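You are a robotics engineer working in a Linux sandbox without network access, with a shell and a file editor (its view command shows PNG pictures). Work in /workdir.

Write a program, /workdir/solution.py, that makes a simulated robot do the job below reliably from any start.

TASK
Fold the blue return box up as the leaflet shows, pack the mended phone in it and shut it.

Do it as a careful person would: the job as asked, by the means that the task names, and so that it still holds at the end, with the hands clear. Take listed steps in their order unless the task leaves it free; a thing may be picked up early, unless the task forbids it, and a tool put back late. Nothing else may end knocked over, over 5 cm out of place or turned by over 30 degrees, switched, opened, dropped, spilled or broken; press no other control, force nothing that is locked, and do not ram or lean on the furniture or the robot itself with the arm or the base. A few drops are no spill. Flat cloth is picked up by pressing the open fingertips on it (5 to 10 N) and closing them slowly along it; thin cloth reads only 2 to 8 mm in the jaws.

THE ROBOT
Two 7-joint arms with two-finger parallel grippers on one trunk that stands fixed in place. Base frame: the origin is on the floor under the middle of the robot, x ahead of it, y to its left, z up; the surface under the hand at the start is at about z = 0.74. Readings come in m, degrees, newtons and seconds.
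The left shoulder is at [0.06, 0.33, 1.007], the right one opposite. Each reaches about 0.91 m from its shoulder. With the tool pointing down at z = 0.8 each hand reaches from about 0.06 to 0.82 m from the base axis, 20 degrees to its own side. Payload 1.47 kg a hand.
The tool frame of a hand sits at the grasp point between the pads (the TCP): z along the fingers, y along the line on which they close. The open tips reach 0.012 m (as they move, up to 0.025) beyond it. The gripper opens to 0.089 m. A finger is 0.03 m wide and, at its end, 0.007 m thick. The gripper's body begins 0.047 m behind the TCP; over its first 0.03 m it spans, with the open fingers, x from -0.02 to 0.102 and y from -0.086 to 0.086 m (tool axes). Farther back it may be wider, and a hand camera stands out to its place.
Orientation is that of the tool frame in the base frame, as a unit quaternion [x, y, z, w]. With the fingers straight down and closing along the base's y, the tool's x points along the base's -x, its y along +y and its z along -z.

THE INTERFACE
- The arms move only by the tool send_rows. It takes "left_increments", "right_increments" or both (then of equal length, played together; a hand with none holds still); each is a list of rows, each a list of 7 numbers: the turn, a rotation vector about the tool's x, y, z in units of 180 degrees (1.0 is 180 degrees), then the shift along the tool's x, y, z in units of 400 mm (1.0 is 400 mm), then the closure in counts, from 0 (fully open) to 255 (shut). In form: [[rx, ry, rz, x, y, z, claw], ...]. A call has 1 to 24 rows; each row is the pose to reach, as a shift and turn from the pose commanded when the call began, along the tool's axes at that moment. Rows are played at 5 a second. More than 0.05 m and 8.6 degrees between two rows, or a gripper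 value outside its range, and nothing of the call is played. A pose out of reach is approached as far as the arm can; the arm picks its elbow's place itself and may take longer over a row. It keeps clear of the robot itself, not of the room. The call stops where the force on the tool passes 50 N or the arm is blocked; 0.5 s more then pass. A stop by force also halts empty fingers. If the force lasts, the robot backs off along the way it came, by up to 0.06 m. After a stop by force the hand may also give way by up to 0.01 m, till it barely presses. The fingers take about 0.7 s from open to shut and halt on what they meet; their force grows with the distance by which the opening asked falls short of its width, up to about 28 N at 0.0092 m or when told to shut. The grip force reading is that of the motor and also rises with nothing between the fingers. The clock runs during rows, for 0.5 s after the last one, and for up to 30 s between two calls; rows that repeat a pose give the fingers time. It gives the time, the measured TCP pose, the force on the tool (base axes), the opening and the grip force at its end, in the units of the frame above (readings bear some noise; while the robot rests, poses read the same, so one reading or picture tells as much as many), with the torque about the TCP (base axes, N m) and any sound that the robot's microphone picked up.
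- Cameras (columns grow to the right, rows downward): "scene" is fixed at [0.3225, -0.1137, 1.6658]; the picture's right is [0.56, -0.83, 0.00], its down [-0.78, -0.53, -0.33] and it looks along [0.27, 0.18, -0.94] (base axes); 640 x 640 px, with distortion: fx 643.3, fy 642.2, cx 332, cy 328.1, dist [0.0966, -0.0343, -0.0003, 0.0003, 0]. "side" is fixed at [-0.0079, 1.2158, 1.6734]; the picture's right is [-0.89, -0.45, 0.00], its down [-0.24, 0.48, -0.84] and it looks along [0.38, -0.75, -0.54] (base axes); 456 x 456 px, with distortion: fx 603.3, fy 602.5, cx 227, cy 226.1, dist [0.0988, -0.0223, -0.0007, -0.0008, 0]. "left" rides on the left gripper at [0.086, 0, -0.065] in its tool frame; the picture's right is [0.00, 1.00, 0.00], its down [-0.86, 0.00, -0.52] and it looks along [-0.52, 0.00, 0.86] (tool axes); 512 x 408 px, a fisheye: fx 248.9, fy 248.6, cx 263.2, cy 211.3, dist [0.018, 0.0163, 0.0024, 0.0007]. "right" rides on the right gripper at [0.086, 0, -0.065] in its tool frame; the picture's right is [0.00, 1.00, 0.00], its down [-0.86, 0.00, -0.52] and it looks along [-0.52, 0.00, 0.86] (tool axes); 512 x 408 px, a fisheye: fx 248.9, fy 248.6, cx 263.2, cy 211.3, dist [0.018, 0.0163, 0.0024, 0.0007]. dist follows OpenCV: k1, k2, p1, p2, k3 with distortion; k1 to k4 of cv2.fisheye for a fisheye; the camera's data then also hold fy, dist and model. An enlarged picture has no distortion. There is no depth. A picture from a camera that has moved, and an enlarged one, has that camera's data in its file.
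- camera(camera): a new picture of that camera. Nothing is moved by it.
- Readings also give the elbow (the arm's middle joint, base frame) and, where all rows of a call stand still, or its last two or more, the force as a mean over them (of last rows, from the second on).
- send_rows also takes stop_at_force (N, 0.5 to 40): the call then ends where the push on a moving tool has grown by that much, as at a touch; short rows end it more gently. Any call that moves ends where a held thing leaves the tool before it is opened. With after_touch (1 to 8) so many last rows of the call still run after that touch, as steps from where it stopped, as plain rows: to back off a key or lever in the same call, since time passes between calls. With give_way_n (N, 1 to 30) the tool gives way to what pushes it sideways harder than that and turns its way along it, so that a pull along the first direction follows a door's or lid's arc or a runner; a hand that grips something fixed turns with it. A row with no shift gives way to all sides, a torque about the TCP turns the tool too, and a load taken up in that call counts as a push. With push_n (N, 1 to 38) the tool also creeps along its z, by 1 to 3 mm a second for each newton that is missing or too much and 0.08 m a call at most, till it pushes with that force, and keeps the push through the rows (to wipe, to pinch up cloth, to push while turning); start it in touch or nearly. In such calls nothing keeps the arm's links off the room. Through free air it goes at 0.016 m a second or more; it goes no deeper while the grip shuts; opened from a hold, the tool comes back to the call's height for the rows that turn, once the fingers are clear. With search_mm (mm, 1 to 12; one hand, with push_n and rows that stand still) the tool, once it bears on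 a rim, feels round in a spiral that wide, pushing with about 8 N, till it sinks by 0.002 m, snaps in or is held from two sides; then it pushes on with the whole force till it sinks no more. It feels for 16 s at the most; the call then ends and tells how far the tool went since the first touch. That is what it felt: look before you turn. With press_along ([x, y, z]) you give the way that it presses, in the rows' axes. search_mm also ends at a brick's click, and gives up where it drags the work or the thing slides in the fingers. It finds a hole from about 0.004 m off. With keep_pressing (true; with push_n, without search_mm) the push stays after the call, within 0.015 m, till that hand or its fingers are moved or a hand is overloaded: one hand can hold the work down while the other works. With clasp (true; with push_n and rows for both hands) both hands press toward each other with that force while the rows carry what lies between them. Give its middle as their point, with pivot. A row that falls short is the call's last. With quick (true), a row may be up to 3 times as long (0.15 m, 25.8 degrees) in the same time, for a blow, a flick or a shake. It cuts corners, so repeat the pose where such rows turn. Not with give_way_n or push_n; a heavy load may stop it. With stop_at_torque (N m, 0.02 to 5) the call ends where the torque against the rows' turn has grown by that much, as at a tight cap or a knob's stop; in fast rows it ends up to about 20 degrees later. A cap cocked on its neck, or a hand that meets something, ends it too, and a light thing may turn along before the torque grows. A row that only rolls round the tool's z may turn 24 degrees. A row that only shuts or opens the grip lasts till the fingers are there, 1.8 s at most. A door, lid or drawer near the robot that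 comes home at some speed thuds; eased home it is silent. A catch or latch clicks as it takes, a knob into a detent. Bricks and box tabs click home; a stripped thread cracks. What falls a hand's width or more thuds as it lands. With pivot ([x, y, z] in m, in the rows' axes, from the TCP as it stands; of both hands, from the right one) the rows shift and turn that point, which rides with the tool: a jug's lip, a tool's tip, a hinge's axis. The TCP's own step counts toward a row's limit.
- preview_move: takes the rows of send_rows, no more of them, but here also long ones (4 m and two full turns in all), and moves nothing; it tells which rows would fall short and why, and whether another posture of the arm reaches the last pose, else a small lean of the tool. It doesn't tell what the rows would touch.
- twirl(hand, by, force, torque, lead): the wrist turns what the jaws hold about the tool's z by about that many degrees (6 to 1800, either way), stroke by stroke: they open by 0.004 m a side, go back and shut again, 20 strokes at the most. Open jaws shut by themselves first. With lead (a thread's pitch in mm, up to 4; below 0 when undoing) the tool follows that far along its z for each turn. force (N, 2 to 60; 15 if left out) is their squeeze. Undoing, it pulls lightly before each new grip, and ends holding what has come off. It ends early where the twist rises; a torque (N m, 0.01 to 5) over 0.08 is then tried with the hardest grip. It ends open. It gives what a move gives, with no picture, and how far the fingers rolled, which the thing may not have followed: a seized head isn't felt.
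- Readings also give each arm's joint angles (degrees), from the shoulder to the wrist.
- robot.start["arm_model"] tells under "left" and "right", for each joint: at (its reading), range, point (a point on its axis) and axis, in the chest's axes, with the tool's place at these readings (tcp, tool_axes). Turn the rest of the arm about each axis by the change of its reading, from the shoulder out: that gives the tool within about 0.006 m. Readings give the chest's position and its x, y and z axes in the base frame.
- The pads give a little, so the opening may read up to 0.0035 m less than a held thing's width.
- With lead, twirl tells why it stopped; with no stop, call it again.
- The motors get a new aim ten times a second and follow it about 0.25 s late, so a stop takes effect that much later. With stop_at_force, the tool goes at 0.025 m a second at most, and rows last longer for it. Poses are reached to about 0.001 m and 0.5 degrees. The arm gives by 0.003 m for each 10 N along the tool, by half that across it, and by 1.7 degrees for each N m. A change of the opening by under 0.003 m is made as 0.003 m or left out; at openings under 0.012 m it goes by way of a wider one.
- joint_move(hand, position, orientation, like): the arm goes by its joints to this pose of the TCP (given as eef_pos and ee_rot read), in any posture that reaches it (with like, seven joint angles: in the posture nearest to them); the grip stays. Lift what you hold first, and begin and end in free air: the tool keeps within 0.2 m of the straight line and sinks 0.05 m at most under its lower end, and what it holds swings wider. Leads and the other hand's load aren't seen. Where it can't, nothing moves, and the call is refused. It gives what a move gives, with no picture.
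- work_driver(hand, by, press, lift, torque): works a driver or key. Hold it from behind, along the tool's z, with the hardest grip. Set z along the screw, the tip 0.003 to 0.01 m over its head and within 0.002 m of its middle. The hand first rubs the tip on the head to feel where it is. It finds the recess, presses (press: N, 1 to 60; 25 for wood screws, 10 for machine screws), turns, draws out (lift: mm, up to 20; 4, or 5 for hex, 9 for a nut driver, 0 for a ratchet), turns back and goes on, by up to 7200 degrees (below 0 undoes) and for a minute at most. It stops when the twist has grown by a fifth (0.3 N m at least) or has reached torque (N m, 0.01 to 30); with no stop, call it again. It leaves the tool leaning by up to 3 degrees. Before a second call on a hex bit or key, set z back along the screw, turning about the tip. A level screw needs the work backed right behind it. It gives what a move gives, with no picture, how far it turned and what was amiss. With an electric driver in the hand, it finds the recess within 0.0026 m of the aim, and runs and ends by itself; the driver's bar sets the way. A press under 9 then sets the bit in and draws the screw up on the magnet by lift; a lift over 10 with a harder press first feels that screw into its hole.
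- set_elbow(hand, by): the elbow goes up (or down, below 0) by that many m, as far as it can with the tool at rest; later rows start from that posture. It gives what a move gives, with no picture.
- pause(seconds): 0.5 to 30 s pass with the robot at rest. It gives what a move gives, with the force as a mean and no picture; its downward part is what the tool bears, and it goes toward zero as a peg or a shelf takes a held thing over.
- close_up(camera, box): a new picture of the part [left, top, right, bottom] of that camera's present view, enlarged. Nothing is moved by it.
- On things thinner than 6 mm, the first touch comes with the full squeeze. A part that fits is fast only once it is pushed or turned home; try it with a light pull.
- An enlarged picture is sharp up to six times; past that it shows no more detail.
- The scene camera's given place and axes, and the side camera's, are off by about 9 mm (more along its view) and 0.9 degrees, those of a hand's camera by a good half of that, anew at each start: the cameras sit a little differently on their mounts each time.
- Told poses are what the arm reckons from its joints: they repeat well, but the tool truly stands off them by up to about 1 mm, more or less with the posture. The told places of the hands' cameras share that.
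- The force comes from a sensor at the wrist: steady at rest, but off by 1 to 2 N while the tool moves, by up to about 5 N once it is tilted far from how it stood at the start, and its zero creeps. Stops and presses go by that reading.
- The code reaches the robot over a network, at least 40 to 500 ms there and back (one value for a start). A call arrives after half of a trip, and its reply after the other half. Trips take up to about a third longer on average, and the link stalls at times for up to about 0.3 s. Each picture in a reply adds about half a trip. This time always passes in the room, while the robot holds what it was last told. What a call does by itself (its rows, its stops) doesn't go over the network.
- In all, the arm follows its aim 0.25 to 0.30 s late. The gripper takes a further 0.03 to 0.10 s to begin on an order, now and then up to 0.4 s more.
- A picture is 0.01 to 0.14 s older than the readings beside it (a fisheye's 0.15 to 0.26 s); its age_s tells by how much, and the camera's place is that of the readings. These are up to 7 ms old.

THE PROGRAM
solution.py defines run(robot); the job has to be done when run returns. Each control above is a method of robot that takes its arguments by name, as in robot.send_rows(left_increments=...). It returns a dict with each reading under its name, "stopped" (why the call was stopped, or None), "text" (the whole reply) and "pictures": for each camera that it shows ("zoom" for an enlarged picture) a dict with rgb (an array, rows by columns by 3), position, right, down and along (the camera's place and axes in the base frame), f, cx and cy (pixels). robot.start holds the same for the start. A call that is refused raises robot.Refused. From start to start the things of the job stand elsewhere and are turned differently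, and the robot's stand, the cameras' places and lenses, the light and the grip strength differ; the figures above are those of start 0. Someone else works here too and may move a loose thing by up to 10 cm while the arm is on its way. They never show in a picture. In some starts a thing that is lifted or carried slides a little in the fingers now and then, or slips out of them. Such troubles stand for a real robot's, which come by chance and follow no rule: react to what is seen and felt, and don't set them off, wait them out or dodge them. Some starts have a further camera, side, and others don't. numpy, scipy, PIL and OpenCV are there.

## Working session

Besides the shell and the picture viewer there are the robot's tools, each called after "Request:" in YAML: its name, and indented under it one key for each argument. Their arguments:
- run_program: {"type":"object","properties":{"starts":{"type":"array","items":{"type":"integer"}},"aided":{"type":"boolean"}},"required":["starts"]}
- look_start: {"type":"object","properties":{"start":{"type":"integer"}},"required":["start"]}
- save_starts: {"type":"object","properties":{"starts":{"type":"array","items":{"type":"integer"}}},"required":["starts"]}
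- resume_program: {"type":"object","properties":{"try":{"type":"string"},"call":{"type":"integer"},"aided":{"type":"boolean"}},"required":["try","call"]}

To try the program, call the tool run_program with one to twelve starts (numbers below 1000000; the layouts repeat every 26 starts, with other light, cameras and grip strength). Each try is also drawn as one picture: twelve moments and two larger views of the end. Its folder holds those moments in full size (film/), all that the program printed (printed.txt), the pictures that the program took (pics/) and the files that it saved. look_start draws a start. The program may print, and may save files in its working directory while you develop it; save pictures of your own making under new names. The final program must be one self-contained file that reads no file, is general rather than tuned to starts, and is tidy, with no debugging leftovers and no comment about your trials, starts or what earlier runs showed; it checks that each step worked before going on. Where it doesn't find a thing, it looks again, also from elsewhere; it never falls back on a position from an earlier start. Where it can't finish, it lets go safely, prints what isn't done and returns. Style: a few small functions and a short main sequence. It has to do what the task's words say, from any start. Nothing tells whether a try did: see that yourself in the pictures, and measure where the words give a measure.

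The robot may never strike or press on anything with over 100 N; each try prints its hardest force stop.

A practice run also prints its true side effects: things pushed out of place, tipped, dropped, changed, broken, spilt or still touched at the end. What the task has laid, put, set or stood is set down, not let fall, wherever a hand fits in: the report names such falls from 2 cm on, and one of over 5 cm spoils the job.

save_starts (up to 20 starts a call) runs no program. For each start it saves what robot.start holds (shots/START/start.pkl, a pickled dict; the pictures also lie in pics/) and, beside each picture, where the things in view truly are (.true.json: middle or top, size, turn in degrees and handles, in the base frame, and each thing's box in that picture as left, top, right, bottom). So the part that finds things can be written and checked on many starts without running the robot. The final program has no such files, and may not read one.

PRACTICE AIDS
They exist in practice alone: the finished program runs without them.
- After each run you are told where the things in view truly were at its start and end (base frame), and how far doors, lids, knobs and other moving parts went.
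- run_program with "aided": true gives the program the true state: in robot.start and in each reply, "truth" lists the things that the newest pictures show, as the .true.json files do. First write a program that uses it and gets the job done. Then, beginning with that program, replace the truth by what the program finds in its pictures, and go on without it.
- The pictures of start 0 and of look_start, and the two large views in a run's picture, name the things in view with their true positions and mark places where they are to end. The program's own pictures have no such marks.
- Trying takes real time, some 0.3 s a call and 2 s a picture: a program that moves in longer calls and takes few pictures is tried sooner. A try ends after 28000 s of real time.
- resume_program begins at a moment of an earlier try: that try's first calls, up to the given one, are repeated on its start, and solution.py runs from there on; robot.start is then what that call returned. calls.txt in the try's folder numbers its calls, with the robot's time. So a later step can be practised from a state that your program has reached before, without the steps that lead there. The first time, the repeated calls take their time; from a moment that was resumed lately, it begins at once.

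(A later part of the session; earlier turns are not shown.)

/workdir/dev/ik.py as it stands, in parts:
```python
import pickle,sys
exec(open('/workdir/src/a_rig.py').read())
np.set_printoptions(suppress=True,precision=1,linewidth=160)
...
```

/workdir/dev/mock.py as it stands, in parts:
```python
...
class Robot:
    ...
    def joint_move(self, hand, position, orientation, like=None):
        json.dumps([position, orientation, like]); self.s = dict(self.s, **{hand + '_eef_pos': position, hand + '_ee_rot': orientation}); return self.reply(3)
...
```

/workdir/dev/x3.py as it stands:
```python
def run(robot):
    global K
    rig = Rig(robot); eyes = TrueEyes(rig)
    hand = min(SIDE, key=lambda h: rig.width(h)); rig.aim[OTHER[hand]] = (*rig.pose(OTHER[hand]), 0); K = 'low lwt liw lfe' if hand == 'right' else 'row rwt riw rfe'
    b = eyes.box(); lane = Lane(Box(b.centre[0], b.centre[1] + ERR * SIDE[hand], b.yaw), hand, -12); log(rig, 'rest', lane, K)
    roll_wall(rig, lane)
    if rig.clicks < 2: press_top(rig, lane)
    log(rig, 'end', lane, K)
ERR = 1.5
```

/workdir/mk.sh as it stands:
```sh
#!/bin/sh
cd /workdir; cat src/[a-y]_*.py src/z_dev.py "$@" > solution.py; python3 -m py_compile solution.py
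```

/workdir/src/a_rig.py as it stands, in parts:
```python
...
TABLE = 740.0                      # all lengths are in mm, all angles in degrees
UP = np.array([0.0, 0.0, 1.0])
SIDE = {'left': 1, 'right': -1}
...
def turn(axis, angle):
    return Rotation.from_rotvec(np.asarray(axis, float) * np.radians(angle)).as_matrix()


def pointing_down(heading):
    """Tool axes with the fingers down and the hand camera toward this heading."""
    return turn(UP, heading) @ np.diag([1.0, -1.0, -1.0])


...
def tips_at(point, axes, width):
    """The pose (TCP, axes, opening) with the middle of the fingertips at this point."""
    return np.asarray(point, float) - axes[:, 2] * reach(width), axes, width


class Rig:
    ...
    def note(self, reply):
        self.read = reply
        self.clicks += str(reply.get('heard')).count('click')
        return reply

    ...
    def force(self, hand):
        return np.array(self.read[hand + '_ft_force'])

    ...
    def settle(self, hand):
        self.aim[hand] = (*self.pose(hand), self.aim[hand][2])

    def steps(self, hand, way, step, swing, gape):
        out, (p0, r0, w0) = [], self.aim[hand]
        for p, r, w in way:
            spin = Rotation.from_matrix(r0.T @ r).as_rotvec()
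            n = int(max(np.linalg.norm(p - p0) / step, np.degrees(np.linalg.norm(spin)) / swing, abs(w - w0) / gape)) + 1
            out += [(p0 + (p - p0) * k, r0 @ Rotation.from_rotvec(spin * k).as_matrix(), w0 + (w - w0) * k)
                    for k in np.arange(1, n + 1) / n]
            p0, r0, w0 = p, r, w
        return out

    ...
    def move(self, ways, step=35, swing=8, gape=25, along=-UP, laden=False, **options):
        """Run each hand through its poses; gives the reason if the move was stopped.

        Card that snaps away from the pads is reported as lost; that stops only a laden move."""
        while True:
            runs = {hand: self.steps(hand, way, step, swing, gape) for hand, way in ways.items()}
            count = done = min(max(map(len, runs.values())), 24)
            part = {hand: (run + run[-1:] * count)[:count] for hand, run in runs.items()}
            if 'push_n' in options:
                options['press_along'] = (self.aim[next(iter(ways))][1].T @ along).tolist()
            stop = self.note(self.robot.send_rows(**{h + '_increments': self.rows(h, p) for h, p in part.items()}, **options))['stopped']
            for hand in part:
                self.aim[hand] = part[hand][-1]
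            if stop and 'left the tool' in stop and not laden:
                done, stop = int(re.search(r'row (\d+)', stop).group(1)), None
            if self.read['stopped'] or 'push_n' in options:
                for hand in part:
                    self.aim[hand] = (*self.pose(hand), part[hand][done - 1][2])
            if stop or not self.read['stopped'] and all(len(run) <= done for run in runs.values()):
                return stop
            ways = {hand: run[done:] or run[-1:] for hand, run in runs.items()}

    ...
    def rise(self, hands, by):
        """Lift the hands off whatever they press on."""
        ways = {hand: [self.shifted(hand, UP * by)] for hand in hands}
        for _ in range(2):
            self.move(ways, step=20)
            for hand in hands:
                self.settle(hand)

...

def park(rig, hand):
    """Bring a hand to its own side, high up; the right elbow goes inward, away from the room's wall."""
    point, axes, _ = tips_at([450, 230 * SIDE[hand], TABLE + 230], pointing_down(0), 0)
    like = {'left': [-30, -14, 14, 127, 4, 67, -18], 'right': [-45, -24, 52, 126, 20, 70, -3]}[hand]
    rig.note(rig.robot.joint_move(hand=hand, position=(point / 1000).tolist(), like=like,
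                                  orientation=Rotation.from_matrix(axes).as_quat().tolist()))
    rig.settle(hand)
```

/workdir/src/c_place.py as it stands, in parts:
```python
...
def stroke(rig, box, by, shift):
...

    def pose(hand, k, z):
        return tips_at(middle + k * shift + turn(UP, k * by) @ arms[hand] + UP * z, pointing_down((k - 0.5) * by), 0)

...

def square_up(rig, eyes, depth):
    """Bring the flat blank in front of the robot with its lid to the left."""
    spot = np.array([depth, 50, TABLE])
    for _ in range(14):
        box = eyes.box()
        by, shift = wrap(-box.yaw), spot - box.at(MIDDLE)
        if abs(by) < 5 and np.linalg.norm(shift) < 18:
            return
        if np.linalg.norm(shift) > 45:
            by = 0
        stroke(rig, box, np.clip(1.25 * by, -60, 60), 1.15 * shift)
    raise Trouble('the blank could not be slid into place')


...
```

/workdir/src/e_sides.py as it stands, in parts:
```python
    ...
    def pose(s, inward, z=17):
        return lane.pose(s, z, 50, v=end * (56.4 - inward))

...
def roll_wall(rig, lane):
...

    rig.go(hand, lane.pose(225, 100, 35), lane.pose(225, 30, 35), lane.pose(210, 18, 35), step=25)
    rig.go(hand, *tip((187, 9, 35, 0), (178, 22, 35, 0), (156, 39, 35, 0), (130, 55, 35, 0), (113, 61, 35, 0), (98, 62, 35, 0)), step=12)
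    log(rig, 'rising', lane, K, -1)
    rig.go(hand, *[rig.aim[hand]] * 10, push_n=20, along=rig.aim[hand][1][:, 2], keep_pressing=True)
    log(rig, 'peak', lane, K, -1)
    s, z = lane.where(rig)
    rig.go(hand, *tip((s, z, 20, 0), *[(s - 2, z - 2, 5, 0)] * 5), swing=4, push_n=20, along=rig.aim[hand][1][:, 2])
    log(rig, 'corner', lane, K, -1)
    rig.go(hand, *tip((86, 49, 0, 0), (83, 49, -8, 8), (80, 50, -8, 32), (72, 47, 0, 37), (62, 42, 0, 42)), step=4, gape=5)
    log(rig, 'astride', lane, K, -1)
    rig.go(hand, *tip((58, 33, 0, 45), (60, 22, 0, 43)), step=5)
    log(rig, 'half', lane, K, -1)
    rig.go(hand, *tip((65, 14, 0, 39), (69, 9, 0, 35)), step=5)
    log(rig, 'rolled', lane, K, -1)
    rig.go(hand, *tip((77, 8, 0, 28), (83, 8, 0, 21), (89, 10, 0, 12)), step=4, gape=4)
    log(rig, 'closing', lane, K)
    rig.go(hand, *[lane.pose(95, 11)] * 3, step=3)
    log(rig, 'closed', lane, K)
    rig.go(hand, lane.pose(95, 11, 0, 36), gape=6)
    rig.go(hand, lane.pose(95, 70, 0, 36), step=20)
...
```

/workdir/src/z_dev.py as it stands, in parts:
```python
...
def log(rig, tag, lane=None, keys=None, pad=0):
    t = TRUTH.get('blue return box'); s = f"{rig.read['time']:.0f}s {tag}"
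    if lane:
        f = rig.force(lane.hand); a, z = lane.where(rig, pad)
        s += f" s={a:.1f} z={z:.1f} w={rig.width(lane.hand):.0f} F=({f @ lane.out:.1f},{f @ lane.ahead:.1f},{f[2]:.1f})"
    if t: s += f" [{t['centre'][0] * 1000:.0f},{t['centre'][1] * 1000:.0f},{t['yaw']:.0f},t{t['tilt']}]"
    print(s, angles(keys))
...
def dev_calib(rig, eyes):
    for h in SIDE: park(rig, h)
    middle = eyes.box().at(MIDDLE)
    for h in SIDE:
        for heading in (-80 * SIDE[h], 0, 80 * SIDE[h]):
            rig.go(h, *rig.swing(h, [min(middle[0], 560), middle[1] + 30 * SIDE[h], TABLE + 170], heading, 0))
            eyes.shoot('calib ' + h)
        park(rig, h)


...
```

Request:
resume_program:
  try: "075_start2"
  call: 317
  aided: true

```text
start 2: the program ran to its end; ended at 533 s after 14 calls; force stops 1, the hardest at 50 N; side effects: return box left side is still touched; return box left inner is still touched; picture: runs/076_start2/film.png
truly, at the start (base frame, m): blue return box middle [0.541, 0.148, 0.741], turned -156.0 degrees; mended phone middle [0.435, -0.172, 0.748], turned 141.0 degrees; blue return box inside top [0.543, 0.144, 0.743], turned -156.0 degrees; blue return box right lid wing middle [0.513, -0.042, 0.741], turned to 0.0 degrees (shut 90.0, open 0.0); blue return box right back ear middle [0.465, 0.026, 0.741], turned to 0.0 degrees (shut 90.0, open 0.0); blue return box tuck flap middle [0.638, -0.066, 0.741], turned to -0.0 degrees (shut 90.0, open 0.0); blue return box lid middle [0.607, 0.002, 0.741], turned to -0.0 degrees (shut 90.0, open 0.0); blue return box right inner wall middle [0.38, 0.075, 0.741], turned to 0.0 degrees (shut 90.0, open 0.0); blue return box right front ear middle [0.4,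 0.171, 0.741], turned to -0.0 degrees (shut 90.0, open 0.0); blue return box right wall top middle [0.405, 0.086, 0.741], turned to 0.0 degrees (shut 90.0, open 0.0); blue return box right outer wall middle [0.43, 0.097, 0.741], turned to 0.0 degrees (shut 90.0, open 0.0); blue return box front wall middle [0.508, 0.221, 0.741], turned to 0.0 degrees (shut 90.0, open 0.0); blue return box back wall middle [0.575, 0.074, 0.741], turned to -0.0 degrees (shut 90.0, open 0.0); blue return box left front ear middle [0.618, 0.269, 0.741], turned to -0.0 degrees (shut 90.0, open 0.0); blue return box left lid wing middle [0.703, 0.044, 0.741], turned to 0.0 degrees (shut 90.0, open 0.0); blue return box left outer wall middle [0.653, 0.198, 0.741], turned to 0.0 degrees (shut 90.0, open 0.0)
truly, at the end (base frame, m): blue return box middle [0.502, 0.066, 0.742], turned 90.0 degrees; mended phone middle [0.514, -0.275, 0.748], turned 96.0 degrees; blue return box inside top [0.498, 0.066, 0.743], turned 90.0 degrees; blue return box left wall top middle [0.502, -0.029, 0.79], turned to 91.1 degrees (shut 90.0, open 0.0); blue return box left inner wall middle [0.502, -0.026, 0.766], turned to 89.5 degrees (shut 90.0, open 0.0); blue return box left outer wall middle [0.502, -0.032, 0.766], turned to 89.6 degrees (shut 90.0, open 0.0); blue return box right inner wall middle [0.501, 0.171, 0.796], turned to 45.0 degrees (shut 90.0, open 0.0); blue return box left back ear middle [0.47, -0.029, 0.764], turned to 89.5 degrees (shut 90.0, open 0.0); blue return box left front ear middle [0.535, -0.029, 0.765], turned to 89.5 degrees (shut 90.0, open 0.0); blue return box right wall top middle [0.501, 0.193, 0.782], turned to 57.7 degrees (shut 90.0, open 0.0); blue return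 box right lid wing middle [0.423, 0.17, 0.842], turned to 0.3 degrees (shut 90.0, open 0.0); blue return box right back ear middle [0.469, 0.162, 0.764], turned to 86.4 degrees (shut 90.0, open 0.0); blue return box right outer wall middle [0.501, 0.179, 0.76], turned to 51.6 degrees (shut 90.0, open 0.0); blue return box right front ear middle [0.533, 0.163, 0.765], turned to 85.8 degrees (shut 90.0, open 0.0); blue return box left lid wing middle [0.425, -0.038, 0.842], turned to 0.3 degrees (shut 90.0, open 0.0); blue return box back wall middle [0.445, 0.066, 0.766], turned to 89.6 degrees (shut 90.0, open 0.0)
truly, parts that move: blue return box right lid wing turns from 90 (shut) to 0 (open) degrees: 0 at the start, 0 to 0.4 on the way, 0.3 at the end; blue return box right back ear turns from 90 (shut) to 0 (open) degrees: 0 at the start, -6.9 to 144.3 on the way, 86.4 at the end; blue return box tuck flap turns from 90 (shut) to 0 (open) degrees: -0 at the start, -0.4 to 2.1 on the way, -0.4 at the end; blue return box lid turns from 90 (shut) to 0 (open) degrees: -0 at the start, -44 to 9.6 on the way, -21 at the end; blue return box right inner wall turns from 90 (shut) to 0 (open) degrees: 0 at the start, 0 to 76.5 on the way, 45 at the end; blue return box right front ear turns from 90 (shut) to 0 (open) degrees: -0 at the start, -41.7 to 146.6 on the way, 85.8 at the end; blue return box right wall top turns from 90 (shut) to 0 (open) degrees: 0 at the start, 0 to 98.9 on the way, 57.7 at the end; blue return box right outer wall turns from 90 (shut) to 0 (open) degrees: 0 at the start, 0 to 90.7 on the way, 51.6 at the end
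```

```bash
cd /workdir; cat runs/076_start2/log.txt; echo; grep -n "" runs/075_start2/log.txt | tail -42
```

```text
451s rest s=224.3 z=81.7 w=0 F=(0.6,0.6,0.1) [502,65,90,t0] row=12 rwt=8 riw=20
456s rising s=97.6 z=63.3 w=0 F=(2.0,0.4,0.5) [502,65,90,t0] row=85 rwt=14 riw=27 rfe=89
459s peak s=89.3 z=53.9 w=0 F=(5.5,-2.5,16.8) [502,65,90,t0] row=91 rwt=62 riw=21 rfe=90
462s corner s=83.1 z=46.9 w=0 F=(5.4,-2.5,18.8) [502,64,90,t0] row=91 rwt=99 riw=26 rfe=90
466s astride s=59.5 z=34.9 w=45 F=(1.1,1.3,5.5) [501,67,91,t0] row=90 rwt=92 riw=27 rfe=90
467s half s=60.2 z=15.8 w=50 F=(9.0,0.7,7.3) [502,62,91,t0] row=91 rwt=99 riw=53 rfe=90
469s rolled s=58.3 z=8.0 w=52 F=(3.1,-2.8,14.4) [502,61,91,t0] row=91 rwt=99 riw=57 rfe=90
485s closing s=89.9 z=7.4 w=49 F=(-3.8,1.8,8.3) [502,65,90,t0] row=90 rwt=89 riw=71 rfe=90
491s closed s=90.3 z=7.4 w=48 F=(-3.0,1.5,6.8) [502,65,90,t0] row=90 rwt=87 riw=73 rfe=90
  STOP stopped in row 3 (left hand): the held thing left the tool
530s free s=94.3 z=69.7 w=36 F=(0.2,-0.1,-0.4) [501,66,90,t0] row=52 rwt=58 riw=45 rfe=86
532s pressed s=89.4 z=50.2 w=0 F=(1.5,-5.7,17.0) [502,66,90,t0] row=52 rwt=62 riw=60 rfe=87
533s end s=94.8 z=65.3 w=0 F=(0.4,-0.2,-0.4) [502,66,90,t0] row=52 rwt=58 riw=45 rfe=86

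53:323s off s=160.4 z=65.6 w=0 F=(-0.4,-0.2,-0.1) [502,67,90,t0] fw=88 bw=90 lfe=80 rfe=-21
54:329s ear s=70.3 z=17.2 w=0 F=(0.5,0.2,-0.3) [503,68,90,t0] fw=87 bw=90 lfe=80 lbe=145 rfe=-21
55:338s off s=160.2 z=64.5 w=0 F=(-0.1,-0.3,-0.1) [503,68,90,t0] fw=87 bw=90 lfe=80 lbe=83 rfe=-21
56:344s table -1.0 s=209.2 z=0.9 w=46 F=(0.2,-2.0,4.4) [503,68,90,t0] fw=87 bw=90 lfe=80 lbe=83 rfe=-21
57:345s table -0.2 s=209.2 z=1.0 w=46 F=(0.2,-1.0,2.7) [503,68,90,t0] fw=87 bw=90 lfe=80 lbe=83 rfe=-21
58:347s edge 199.0 s=199.8 z=1.0 w=46 F=(1.5,0.3,2.4) [503,68,90,t0] fw=87 bw=90 lfe=80 lbe=83 rfe=-21
59:349s edge 195.9 s=198.0 z=1.0 w=46 F=(3.2,-0.0,3.0) [503,68,90,t0] fw=87 bw=90 lfe=80 lbe=83 rfe=-21
60:350s edge 193.8 s=197.7 z=1.0 w=46 F=(4.6,-0.7,3.8) [503,68,90,t0] fw=87 bw=90 lfe=80 lbe=83 rfe=-21
61:351s edge 192.5 s=197.2 z=1.0 w=47 F=(6.0,0.1,3.7) [503,69,90,t0] fw=87 bw=90 lfe=80 lbe=83 rfe=-21
62:355s lifted s=130.7 z=71.1 w=46 F=(1.9,-0.1,0.8) [503,71,91,t0] fw=87 bw=90 lfe=80 lbe=84 low=33 lwt=22 liw=48 rfe=-21
63:364s rising s=99.0 z=61.2 w=0 F=(1.2,0.2,4.6) [503,69,91,t0] fw=87 bw=90 lfe=88 lbe=89 low=82 lwt=18 liw=37 rfe=-21
64:367s corner s=88.2 z=50.8 w=0 F=(8.5,-3.3,18.1) [503,70,91,t0] fw=87 bw=90 lfe=97 lbe=105 low=91 lwt=86 liw=23 rfe=-21
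65:371s astride s=62.6 z=42.3 w=40 F=(0.5,-0.4,1.5) [503,69,90,t0] fw=87 bw=90 lfe=90 lbe=90 low=90 lwt=76 liw=34 rfe=-21
66:373s half s=59.3 z=22.6 w=43 F=(-0.5,-0.3,1.3) [503,69,90,t0] fw=84 bw=90 lfe=89 lbe=90 low=89 lwt=89 liw=44 rfe=-21
67:375s rolled s=69.4 z=9.3 w=34 F=(-1.2,-1.3,0.4) [502,68,90,t0] fw=85 bw=90 lfe=89 lbe=89 low=89 lwt=94 liw=58 rfe=-21
68:377s closing s=94.2 z=9.2 w=14 F=(-1.1,-0.7,-1.2) [502,66,90,t0] fw=85 bw=90 lfe=89 lbe=90 low=89 lwt=72 liw=101 rfe=-21
69:379s closed s=95.6 z=10.2 w=9 F=(0.9,0.1,-2.4) [502,67,90,t1] fw=85 bw=90 lfe=90 lbe=90 low=90 lwt=71 liw=109 rfe=-21
70:383s free s=94.9 z=69.7 w=36 F=(0.0,0.0,0.0) [502,67,90,t0] fw=85 bw=90 lfe=90 lbe=90 low=90 lwt=76 liw=103 rfe=-21
71:  HEARD 'click, click'
72:385s pressed s=89.5 z=50.0 w=0 F=(2.4,-6.1,16.1) [502,67,90,t0] fw=85 bw=90 lfe=90 lbe=90 low=90 lwt=92 liw=89 rfe=-21
73:392s holds s=93.7 z=22.7 w=10 F=(-1.0,-3.1,5.8) [502,67,90,t0] fw=88 bw=90 lfe=90 lbe=90 low=90 lwt=91 liw=90 rfe=-21
74:409s ear s=69.1 z=17.6 w=0 F=(1.2,-0.1,0.2) [502,65,90,t0] fw=88 bw=90 lfe=90 lbe=90 low=90 lwt=91 liw=90 rfe=147
75:418s off s=159.8 z=66.2 w=0 F=(0.5,0.5,0.1) [503,66,90,t0] fw=88 bw=90 lfe=90 lbe=90 low=90 lwt=91 liw=90 rfe=84
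76:424s ear s=69.5 z=18.4 w=0 F=(1.1,0.9,-0.5) [502,65,90,t0] fw=88 bw=90 lfe=90 lbe=90 low=90 lwt=91 liw=90 rfe=84 rbe=144
77:433s off s=159.6 z=66.1 w=0 F=(0.4,0.2,0.3) [502,66,90,t0] fw=89 bw=90 lfe=90 lbe=90 low=90 lwt=91 liw=90 rfe=84 rbe=84
78:439s table -1.0 s=209.7 z=0.6 w=46 F=(-0.1,-0.7,3.1) [502,66,90,t0] fw=89 bw=90 lfe=90 lbe=90 low=90 lwt=91 liw=90 rfe=84 rbe=84
79:441s edge 199.0 s=200.9 z=0.7 w=46 F=(3.0,-0.1,4.2) [502,66,90,t0] fw=89 bw=90 lfe=90 lbe=90 low=90 lwt=91 liw=90 rfe=84 rbe=84
80:442s edge 196.2 s=200.1 z=0.5 w=47 F=(4.9,0.1,4.2) [502,65,90,t0] fw=89 bw=90 lfe=90 lbe=90 low=90 lwt=91 liw=90 rfe=84 rbe=84
81:443s edge 194.7 s=199.0 z=0.5 w=47 F=(5.8,-0.2,4.8) [502,64,90,t0] fw=89 bw=90 lfe=90 lbe=90 low=90 lwt=91 liw=90 rfe=84 rbe=84
82:444s edge 193.8 s=198.7 z=0.6 w=47 F=(6.3,-0.3,4.5) [502,64,90,t0] fw=89 bw=90 lfe=90 lbe=90 low=90 lwt=91 liw=90 rfe=84 rbe=84
83:448s lifted s=132.0 z=70.5 w=46 F=(2.0,0.4,0.5) [503,63,90,t0] fw=89 bw=90 lfe=90 lbe=90 low=90 lwt=91 liw=90 rfe=84 rbe=84 row=36 rwt=23 riw=44
84:457s rising s=100.5 z=58.3 w=0 F=(1.8,0.5,3.2) [502,64,90,t0] fw=89 bw=90 lfe=90 lbe=90 low=90 lwt=91 liw=90 rfe=89 rbe=89 row=86 rwt=14 riw=26
85:460s corner s=95.0 z=48.8 w=0 F=(15.4,-1.8,18.7) [503,59,90,t0] fw=89 bw=90 lfe=90 lbe=90 low=90 lwt=91 liw=90 rfe=111 rbe=111 row=91 rwt=32 riw=24
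86:464s astride s=61.0 z=42.9 w=44 F=(2.4,0.3,2.8) [502,63,91,t0] fw=89 bw=90 lfe=90 lbe=90 low=90 lwt=91 liw=90 rfe=90 rbe=90 row=90 rwt=45 riw=39
87:467s half s=55.2 z=24.8 w=49 F=(-0.2,-0.5,5.3) [502,63,90,t0] fw=89 bw=90 lfe=90 lbe=90 low=90 lwt=91 liw=90 rfe=89 rbe=89 row=89 rwt=66 riw=39
88:468s rolled s=62.4 z=13.4 w=45 F=(0.3,-0.2,7.7) [502,63,90,t0] fw=89 bw=90 lfe=90 lbe=90 low=90 lwt=91 liw=90 rfe=89 rbe=89 row=88 rwt=81 riw=39
89:485s closing s=94.7 z=12.2 w=33 F=(0.5,0.6,3.6) [501,65,91,t0] fw=89 bw=90 lfe=90 lbe=90 low=90 lwt=91 liw=90 rfe=89 rbe=89 row=86 rwt=77 riw=27
90:491s closed s=94.8 z=12.2 w=33 F=(0.6,0.7,3.6) [501,65,91,t0] fw=89 bw=90 lfe=90 lbe=90 low=90 lwt=91 liw=90 rfe=89 rbe=89 row=86 rwt=76 riw=27
91:523s free s=95.2 z=69.7 w=38 F=(0.6,-0.1,0.1) [502,66,90,t0] fw=89 bw=90 lfe=90 lbe=90 low=90 lwt=91 liw=90 rfe=87 rbe=87 row=64 rwt=58 riw=23
92:526s pressed s=90.0 z=49.9 w=0 F=(2.2,-6.2,19.3) [502,65,90,t0] fw=89 bw=90 lfe=90 lbe=90 low=90 lwt=91 liw=90 rfe=88 rbe=88 row=57 rwt=77 riw=42
93:TROUBLE the side wall on the left did not click home
94:528s END [502,66,90,t0] bw=90 fw=89 l=-21 lbe=90 lfe=90 liw=90 low=90 lwt=91 rbe=87 rfe=86 riw=27 row=58 rwt=66
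```

```bash
cd /workdir; python3 - <<'E'
import re
p='src/a_rig.py'; s=open(p).read()
s=s.replace('''    def steps(self, hand, way''','''    def bear(self, hand):
        """Reckon the commanded place of a hand under load from the measured one and the arm's give."""
        self.aim[hand] = (self.pose(hand)[0] - self.force(hand) * [0.6, 0.6, 0.4], *self.aim[hand][1:])

    def steps(self, hand, way''')
s=s.replace('''            if self.read['stopped'] or 'push_n' in options:
                for hand in part:
                    self.aim[hand] = (*self.pose(hand), part[hand][done - 1][2])
''','''            for hand in part:
                if self.read['stopped']:
                    self.aim[hand] = (*self.pose(hand), part[hand][done - 1][2])
                elif 'push_n' in options:
                    self.aim[hand] = (self.pose(hand)[0], *part[hand][-1][1:])
''')
open(p,'w').write(s)
p='src/e_sides.py'; s=open(p).read()
s=s.replace('''    log(rig, 'corner', lane, K, -1)
''','''    log(rig, 'corner', lane, K, -1)
    rig.bear(hand)
''')
s=s.replace('''    log(rig, 'astride', lane, K, -1)
''','''    log(rig, 'astride', lane, K, -1)
    rig.bear(hand)
''')
open(p,'w').write(s)
E
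./mk.sh dev/x3.py; python3 dev/mock.py
```

```text
mock ok 14 calls 31 s
```

Request:
resume_program:
  try: "075_start2"
  call: 317
  aided: true

```text
start 2: the program ran to its end; ended at 480 s after 13 calls; force stops 0; side effects: return box left side is still touched; return box left inner is still touched; picture: runs/077_start2/film.png
truly, at the start (base frame, m): blue return box middle [0.541, 0.148, 0.741], turned -156.0 degrees; mended phone middle [0.435, -0.172, 0.748], turned 141.0 degrees; blue return box inside top [0.543, 0.144, 0.743], turned -156.0 degrees; blue return box right lid wing middle [0.513, -0.042, 0.741], turned to 0.0 degrees (shut 90.0, open 0.0); blue return box right back ear middle [0.465, 0.026, 0.741], turned to 0.0 degrees (shut 90.0, open 0.0); blue return box tuck flap middle [0.638, -0.066, 0.741], turned to -0.0 degrees (shut 90.0, open 0.0); blue return box lid middle [0.607, 0.002, 0.741], turned to -0.0 degrees (shut 90.0, open 0.0); blue return box right inner wall middle [0.38, 0.075, 0.741], turned to 0.0 degrees (shut 90.0, open 0.0); blue return box right front ear middle [0.4, 0.171, 0.741], turned to -0.0 degrees (shut 90.0, open 0.0); blue return box right wall top middle [0.405, 0.086, 0.741], turned to 0.0 degrees (shut 90.0, open 0.0); blue return box right outer wall middle [0.43, 0.097, 0.741], turned to 0.0 degrees (shut 90.0, open 0.0); blue return box front wall middle [0.508, 0.221, 0.741], turned to 0.0 degrees (shut 90.0, open 0.0); blue return box back wall middle [0.575, 0.074, 0.741], turned to -0.0 degrees (shut 90.0, open 0.0); blue return box left front ear middle [0.618, 0.269, 0.741], turned to -0.0 degrees (shut 90.0, open 0.0); blue return box left lid wing middle [0.703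, 0.044, 0.741], turned to 0.0 degrees (shut 90.0, open 0.0); blue return box left outer wall middle [0.653, 0.198, 0.741], turned to 0.0 degrees (shut 90.0, open 0.0)
truly, at the end (base frame, m): blue return box middle [0.502, 0.065, 0.741], turned 90.0 degrees; mended phone middle [0.514, -0.275, 0.748], turned 96.0 degrees; blue return box inside top [0.498, 0.065, 0.743], turned 90.0 degrees; blue return box left wall top middle [0.502, -0.029, 0.789], turned to 91.1 degrees (shut 90.0, open 0.0); blue return box left inner wall middle [0.502, -0.026, 0.766], turned to 89.5 degrees (shut 90.0, open 0.0); blue return box left outer wall middle [0.502, -0.033, 0.766], turned to 89.7 degrees (shut 90.0, open 0.0); blue return box left front ear middle [0.535, -0.029, 0.765], turned to 89.5 degrees (shut 90.0, open 0.0); blue return box right wall top middle [0.501, 0.161, 0.79], turned to 89.5 degrees (shut 90.0, open 0.0); blue return box right inner wall middle [0.501, 0.157, 0.766], turned to 89.6 degrees (shut 90.0, open 0.0); blue return box right outer wall middle [0.501, 0.164, 0.766], turned to 89.4 degrees (shut 90.0, open 0.0); blue return box right lid wing middle [0.424, 0.169, 0.842], turned to 0.3 degrees (shut 90.0, open 0.0); blue return box right back ear middle [0.469, 0.16, 0.764], turned to 89.5 degrees (shut 90.0, open 0.0); blue return box right front ear middle [0.534, 0.161, 0.765], turned to 89.5 degrees (shut 90.0, open 0.0); blue return box left lid wing middle [0.425, -0.039, 0.842], turned to 0.3 degrees (shut 90.0, open 0.0); blue return box back wall middle [0.445, 0.065, 0.766], turned to 89.6 degrees (shut 90.0, open 0.0); blue return box front wall middle [0.559, 0.066, 0.765], turned to 89.0 degrees (shut 90.0, open 0.0)
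truly, parts that move: blue return box right lid wing turns from 90 (shut) to 0 (open) degrees: 0 at the start, 0 to 0.3 on the way, 0.3 at the end; blue return box right back ear turns from 90 (shut) to 0 (open) degrees: 0 at the start, 0 to 90.2 on the way, 89.5 at the end; blue return box tuck flap turns from 90 (shut) to 0 (open) degrees: -0 at the start, -0 to -0 on the way, -0 at the end; blue return box lid turns from 90 (shut) to 0 (open) degrees: -0 at the start, -21 to -0 on the way, -21 at the end; blue return box right inner wall turns from 90 (shut) to 0 (open) degrees: 0 at the start, 0 to 109.8 on the way, 89.6 at the end; blue return box right front ear turns from 90 (shut) to 0 (open) degrees: -0 at the start, -0 to 90.2 on the way, 89.5 at the end; blue return box right wall top turns from 90 (shut) to 0 (open) degrees: 0 at the start, 0 to 99.5 on the way, 89.5 at the end; blue return box right outer wall turns from 90 (shut) to 0 (open) degrees: 0 at the start, 0 to 90.6 on the way, 89.4 at the end
```

```bash
cd /workdir; cat runs/077_start2/log.txt
```

```text
451s rest s=224.3 z=81.7 w=0 F=(0.6,0.6,0.1) [502,65,90,t0] row=12 rwt=8 riw=20
456s rising s=98.1 z=63.7 w=0 F=(2.0,0.5,0.7) [502,65,90,t0] row=85 rwt=14 riw=27 rfe=89
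459s peak s=89.2 z=53.9 w=0 F=(5.2,-2.7,16.9) [502,65,90,t0] row=91 rwt=63 riw=21 rfe=90
462s corner s=78.6 z=44.6 w=0 F=(-2.6,1.4,9.7) [502,64,90,t0] row=91 rwt=100 riw=33 rfe=90
466s astride s=62.6 z=38.4 w=43 F=(0.1,0.5,1.3) [501,66,91,t0] row=83 rwt=86 riw=32 rfe=89
468s half s=59.9 z=22.4 w=42 F=(0.0,0.1,1.2) [502,66,90,t0] row=88 rwt=94 riw=38 rfe=89
469s rolled s=68.9 z=9.6 w=35 F=(-1.3,0.2,1.1) [502,66,90,t0] row=88 rwt=98 riw=52 rfe=89
472s closing s=94.5 z=9.6 w=15 F=(-2.4,-0.4,-0.8) [502,68,90,t0] row=89 rwt=73 riw=100 rfe=89
473s closed s=95.4 z=10.6 w=9 F=(-0.7,0.0,-2.1) [502,66,90,t1] row=90 rwt=70 riw=110 rfe=90
477s free s=95.4 z=71.0 w=36 F=(0.0,0.3,-0.1) [502,65,90,t0] row=90 rwt=78 riw=100 rfe=90
  HEARD 'click, click'
480s pressed s=90.0 z=50.1 w=0 F=(1.5,-5.4,16.2) [502,65,90,t0] row=90 rwt=90 riw=91 rfe=90
480s end s=95.3 z=66.5 w=0 F=(0.7,0.0,0.1) [502,65,90,t0] row=89 rwt=90 riw=90 rfe=90
```

```bash
cd /workdir; grep -h "stroke\|STOP" runs/075_start18/log.txt | cut -c1-140; for s in 5 22 2; do echo $s; grep -h "stroke" runs/075_start$s/log.txt | cut -c1-140; done; grep -h stroke runs/071*/log.txt | cut -c1-120
```

```text
  STOP stopped in row 6 (right hand): the arm was blocked; the commanded pose is now the measured one
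  STOP stopped in row 3 (right hand): the arm was blocked; the commanded pose is now the measured one
  STOP stopped in row 2 (right hand): the arm was blocked (forearm on something outside); the commanded pose is now the measured one
  STOP stopped in row 2 (right hand): the arm was blocked (forearm on something outside); the commanded pose is now the measured one
149s stroke 0 [-60.4 113.3   0. ] F=7.5 6.0 [489,-18,134,t0] 
163s stroke -60 [-12.3   8.1   0. ] F=23.6 4.7 [446,73,133,t0] 
  STOP stopped in row 10 (left hand): the force on the tool passed its limit at 50 N (the readings are from after the stop); the commande [-
176s stroke -60 [-24.7   4.6   0. ] F=21.4 3.9 [468,60,109,t0] 
  STOP stopped in row 6 (left hand): the force on the tool passed its limit at 50 N (the readings are from after the stop); the commanded [-
189s stroke -60 [-33.8   3.3   0. ] F=11.9 5.0 [477,46,89,t0] 
204s stroke -60 [-26.4   9.5   0. ] F=14.5 5.7 [465,19,60,t0] 
219s stroke -32 [-30.9  11.5   0. ] F=13.7 4.4 [451,-2,26,t0] 
232s stroke -18 [-38.2   5.4   0. ] F=9.0 3.5 [448,1,15,t0] 
245s stroke -15 [-30.9   3.    0. ] F=10.2 6.7 [440,3,12,t0] 
258s stroke -14 [-28.3   2.6   0. ] F=13.8 5.4 [436,4,11,t0] 
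270s stroke -12 [-27.7   1.8   0. ] F=10.9 3.8 [436,4,10,t0] 
283s stroke -12 [-24.4   0.5   0. ] F=12.4 5.3 [432,5,10,t0] 
295s stroke -11 [-24.9   1.9   0. ] F=13.9 4.5 [432,4,9,t0] 
308s stroke -11 [-25.4   1.2   0. ] F=12.7 4.8 [432,4,9,t0] 
320s stroke -11 [-23.3   0.1   0. ] F=9.7 5.9 [431,5,9,t0] 
5
70s stroke 0 [-62.3  38.3   0. ] F=8.8 12.0 [392,-18,-40,t0] 
79s stroke 49 [-13.6   1.9   0. ] F=8.2 12.5 [350,13,-39,t0] 
87s stroke 41 [-20.8   1.8   0. ] F=7.9 14.0 [361,10,-33,t0] 
95s stroke 31 [-28.5   0.    0. ] F=9.0 9.7 [372,9,-25,t0] 
104s stroke 14 [-22.8  -6.1   0. ] F=8.7 10.2 [378,11,-11,t0] 
113s stroke 7 [-13.6  -2.5   0. ] F=12.3 11.9 [376,7,-6,t0] 
22
2
73s stroke 0 [-67.7 -65.1   0. ] F=6.8 6.4 [542,148,-156,t0] 
83s stroke 60 [-20.3 -10.8   0. ] F=5.9 7.6 [500,101,-156,t0] 
95s stroke 60 [-35.   -8.6   0. ] F=5.4 7.8 [504,93,-142,t0] 
106s stroke 60 [-30.3  -9.4   0. ] F=6.9 6.6 [486,77,-114,t0] 
118s stroke 60 [-15.   -4.3   0. ] F=7.3 6.6 [471,43,-75,t0] 
128s stroke 52 [-5.6 -3.   0. ] F=6.9 9.0 [476,20,-43,t0] 
137s stroke 29 [-18.1  -4.    0. ] F=7.6 6.4 [498,13,-24,t0] 
146s stroke 12 [-9.8 -2.3  0. ] F=5.8 6.1 [501,8,-10,t0] 
36s stroke 0 [-95.4  10.2   0. ] F=5.0 6.2 [684,20,62,t0] 
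44s stroke -60 [-15.7   1.8   0. ] F=6.5 6.2 [616,28,63,t0] 
55s stroke -34 [-17.6   3.3   0. ] F=7.5 5.7 [598,7,27,t0] 
64s stroke -15 [-25.7   2.3   0. ] F=8.2 4.2 [593,4,12,t0] 
72s stroke -9 [-18.7   1.5   0. ] F=5.6 7.8 [583,4,7,t0] 
28s stroke 0 [-60.9  38.6   0. ] F=11.0 9.5 [392,-18,-40,t0] 
36s stroke 49 [-10.8   1.2   0. ] F=8.7 8.5 [349,14,-39,t0] 
43s stroke 40 [-6.8 -0.2  0. ] F=8.5 9.4 [351,12,-32,t0] 
50s stroke 20 [-10.9   0.9   0. ] F=11.7 9.8 [365,6,-16,t0] 
58s stroke 9 [-7.5 -0.8  0. ] F=10.8 10.0 [369,6,-7,t0] 
32s stroke 0 [-60.9 -89.7   0. ] F=6.2 6.8 [540,83,2,t0] 
```

```bash
cd /workdir; awk '$1>=240 && $1<=285 {print $1, "L",$2,$3,$4, "R",$15,$16,$17}' runs/075_start18/trace.txt; echo;  awk '$1>=68 && $1<=100 {print $1, "L",$2,$3,$4, "R",$15,$16,$17}' runs/075_start5/trace.txt
```

```text
243 L 414 171 775 R 446 -66 774
245 L 414 171 768 R 445 -66 766
248 L 416 173 768 R 387 -63 766
249 L 415 175 808 R 384 -63 808
250 L 415 174 809 R 384 -63 809
252 L 416 174 809 R 384 -64 809
256 L 413 173 774 R 442 -67 775
258 L 413 172 768 R 442 -67 766
260 L 416 174 768 R 388 -64 766
262 L 414 175 808 R 386 -65 809
263 L 415 174 809 R 386 -63 809
264 L 414 174 809 R 386 -63 809
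268 L 414 173 775 R 439 -67 774
270 L 414 173 768 R 439 -66 766
273 L 415 173 768 R 389 -64 766
274 L 412 175 808 R 386 -64 808
276 L 413 174 810 R 388 -64 809
277 L 413 174 810 R 388 -64 809
281 L 411 175 774 R 436 -64 774
283 L 411 175 768 R 436 -65 766
285 L 414 174 768 R 389 -64 766

68 L 420 141 774 R 421 -108 774
70 L 421 141 767 R 421 -108 767
72 L 362 178 767 R 362 -70 767
74 L 359 180 809 R 359 -70 808
74 L 358 180 808 R 358 -70 809
75 L 357 180 808 R 358 -70 809
78 L 430 162 775 R 326 -66 775
79 L 431 162 767 R 326 -65 767
81 L 413 169 767 R 357 -72 767
82 L 413 168 812 R 357 -73 812
83 L 413 170 812 R 357 -72 812
84 L 413 170 812 R 357 -72 812
86 L 428 166 775 R 341 -68 775
87 L 429 165 767 R 341 -68 767
89 L 383 174 767 R 371 -73 768
90 L 383 174 812 R 371 -74 812
91 L 384 174 812 R 371 -74 812
92 L 383 174 812 R 371 -74 812
94 L 425 170 774 R 359 -65 775
95 L 425 170 767 R 358 -65 767
98 L 332 170 767 R 395 -65 767
99 L 329 170 809 R 394 -65 810
100 L 330 170 808 R 395 -65 808
```

```bash
cd /workdir; python3 - <<'E'
p='src/c_place.py'; s=open(p).read()
a=s.index('    def pose(hand, k, z):'); b=s.index('def square_up')
s=s[:a]+'''    def pose(hand, angle, slide, z=4):
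        return tips_at(middle + slide + turn(UP, angle) @ arms[hand] + UP * z, pointing_down(angle - by / 2), 0)

    rig.move({hand: [pose(hand, 0, 0, 45), pose(hand, 0, 0, 12), pose(hand, 0, 0)] for hand in SIDE})
    rig.move({hand: [pose(hand, 0, 0)] * 4 + [pose(hand, a, 0) for a in np.linspace(0, by, 7)[1:]] + [pose(hand, by, shift)] * 2
              for hand in SIDE}, step=15, push_n=7)
    log(rig, f'stroke {by:.0f} {shift} F={rig.force("left")[2]:.1f} {rig.force("right")[2]:.1f}', None, 'x')
    rig.rise(SIDE, 45)


'''+s[b:]
s=s.replace('''        if np.linalg.norm(shift) > 45:
            by = 0
''','''        if np.linalg.norm(shift) > 45:
            by = 0
''')
open(p,'w').write(s)
p='src/a_rig.py'; s=open(p).read()
a=s.index('def park(')
s=s[:a]+'''def park(rig, hand, reaching=False):
    """Bring a hand to its own side, high up, with the right elbow placed so that it keeps off the room's wall."""
    point, axes, _ = tips_at([450, 230 * SIDE[hand], TABLE + 230], pointing_down(0), 0)
    like = [-30, -14, 14, 127, 4, 67, -18] if hand == 'left' else [35, -14, -18, 127, -5, 67, 19] if reaching else [5, -14, 9, 127, 2, 67, 12]
    rig.note(rig.robot.joint_move(hand=hand, position=(point / 1000).tolist(), like=like,
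                                  orientation=Rotation.from_matrix(axes).as_quat().tolist()))
    rig.settle(hand)
'''
open(p,'w').write(s)
p='src/z_dev.py'; s=open(p).read()
s=s.replace('''    for h in SIDE: park(rig, h)
    middle''','''    for h in SIDE: park(rig, h, True)
    if eyes.shots is None: return
    middle''').replace('''        park(rig, h)


def staged''','''        park(rig, h, True)


def staged''')
open(p,'w').write(s)
E
cat > dev/x2.py <<'E'
def run(robot):
    staged(robot, last=2, noise=1)
E
./mk.sh dev/x2.py; python3 dev/mock.py
```

```text
TROUBLE 1 the phone could not be moved out of the way
mock ok 46 calls 65 s
```

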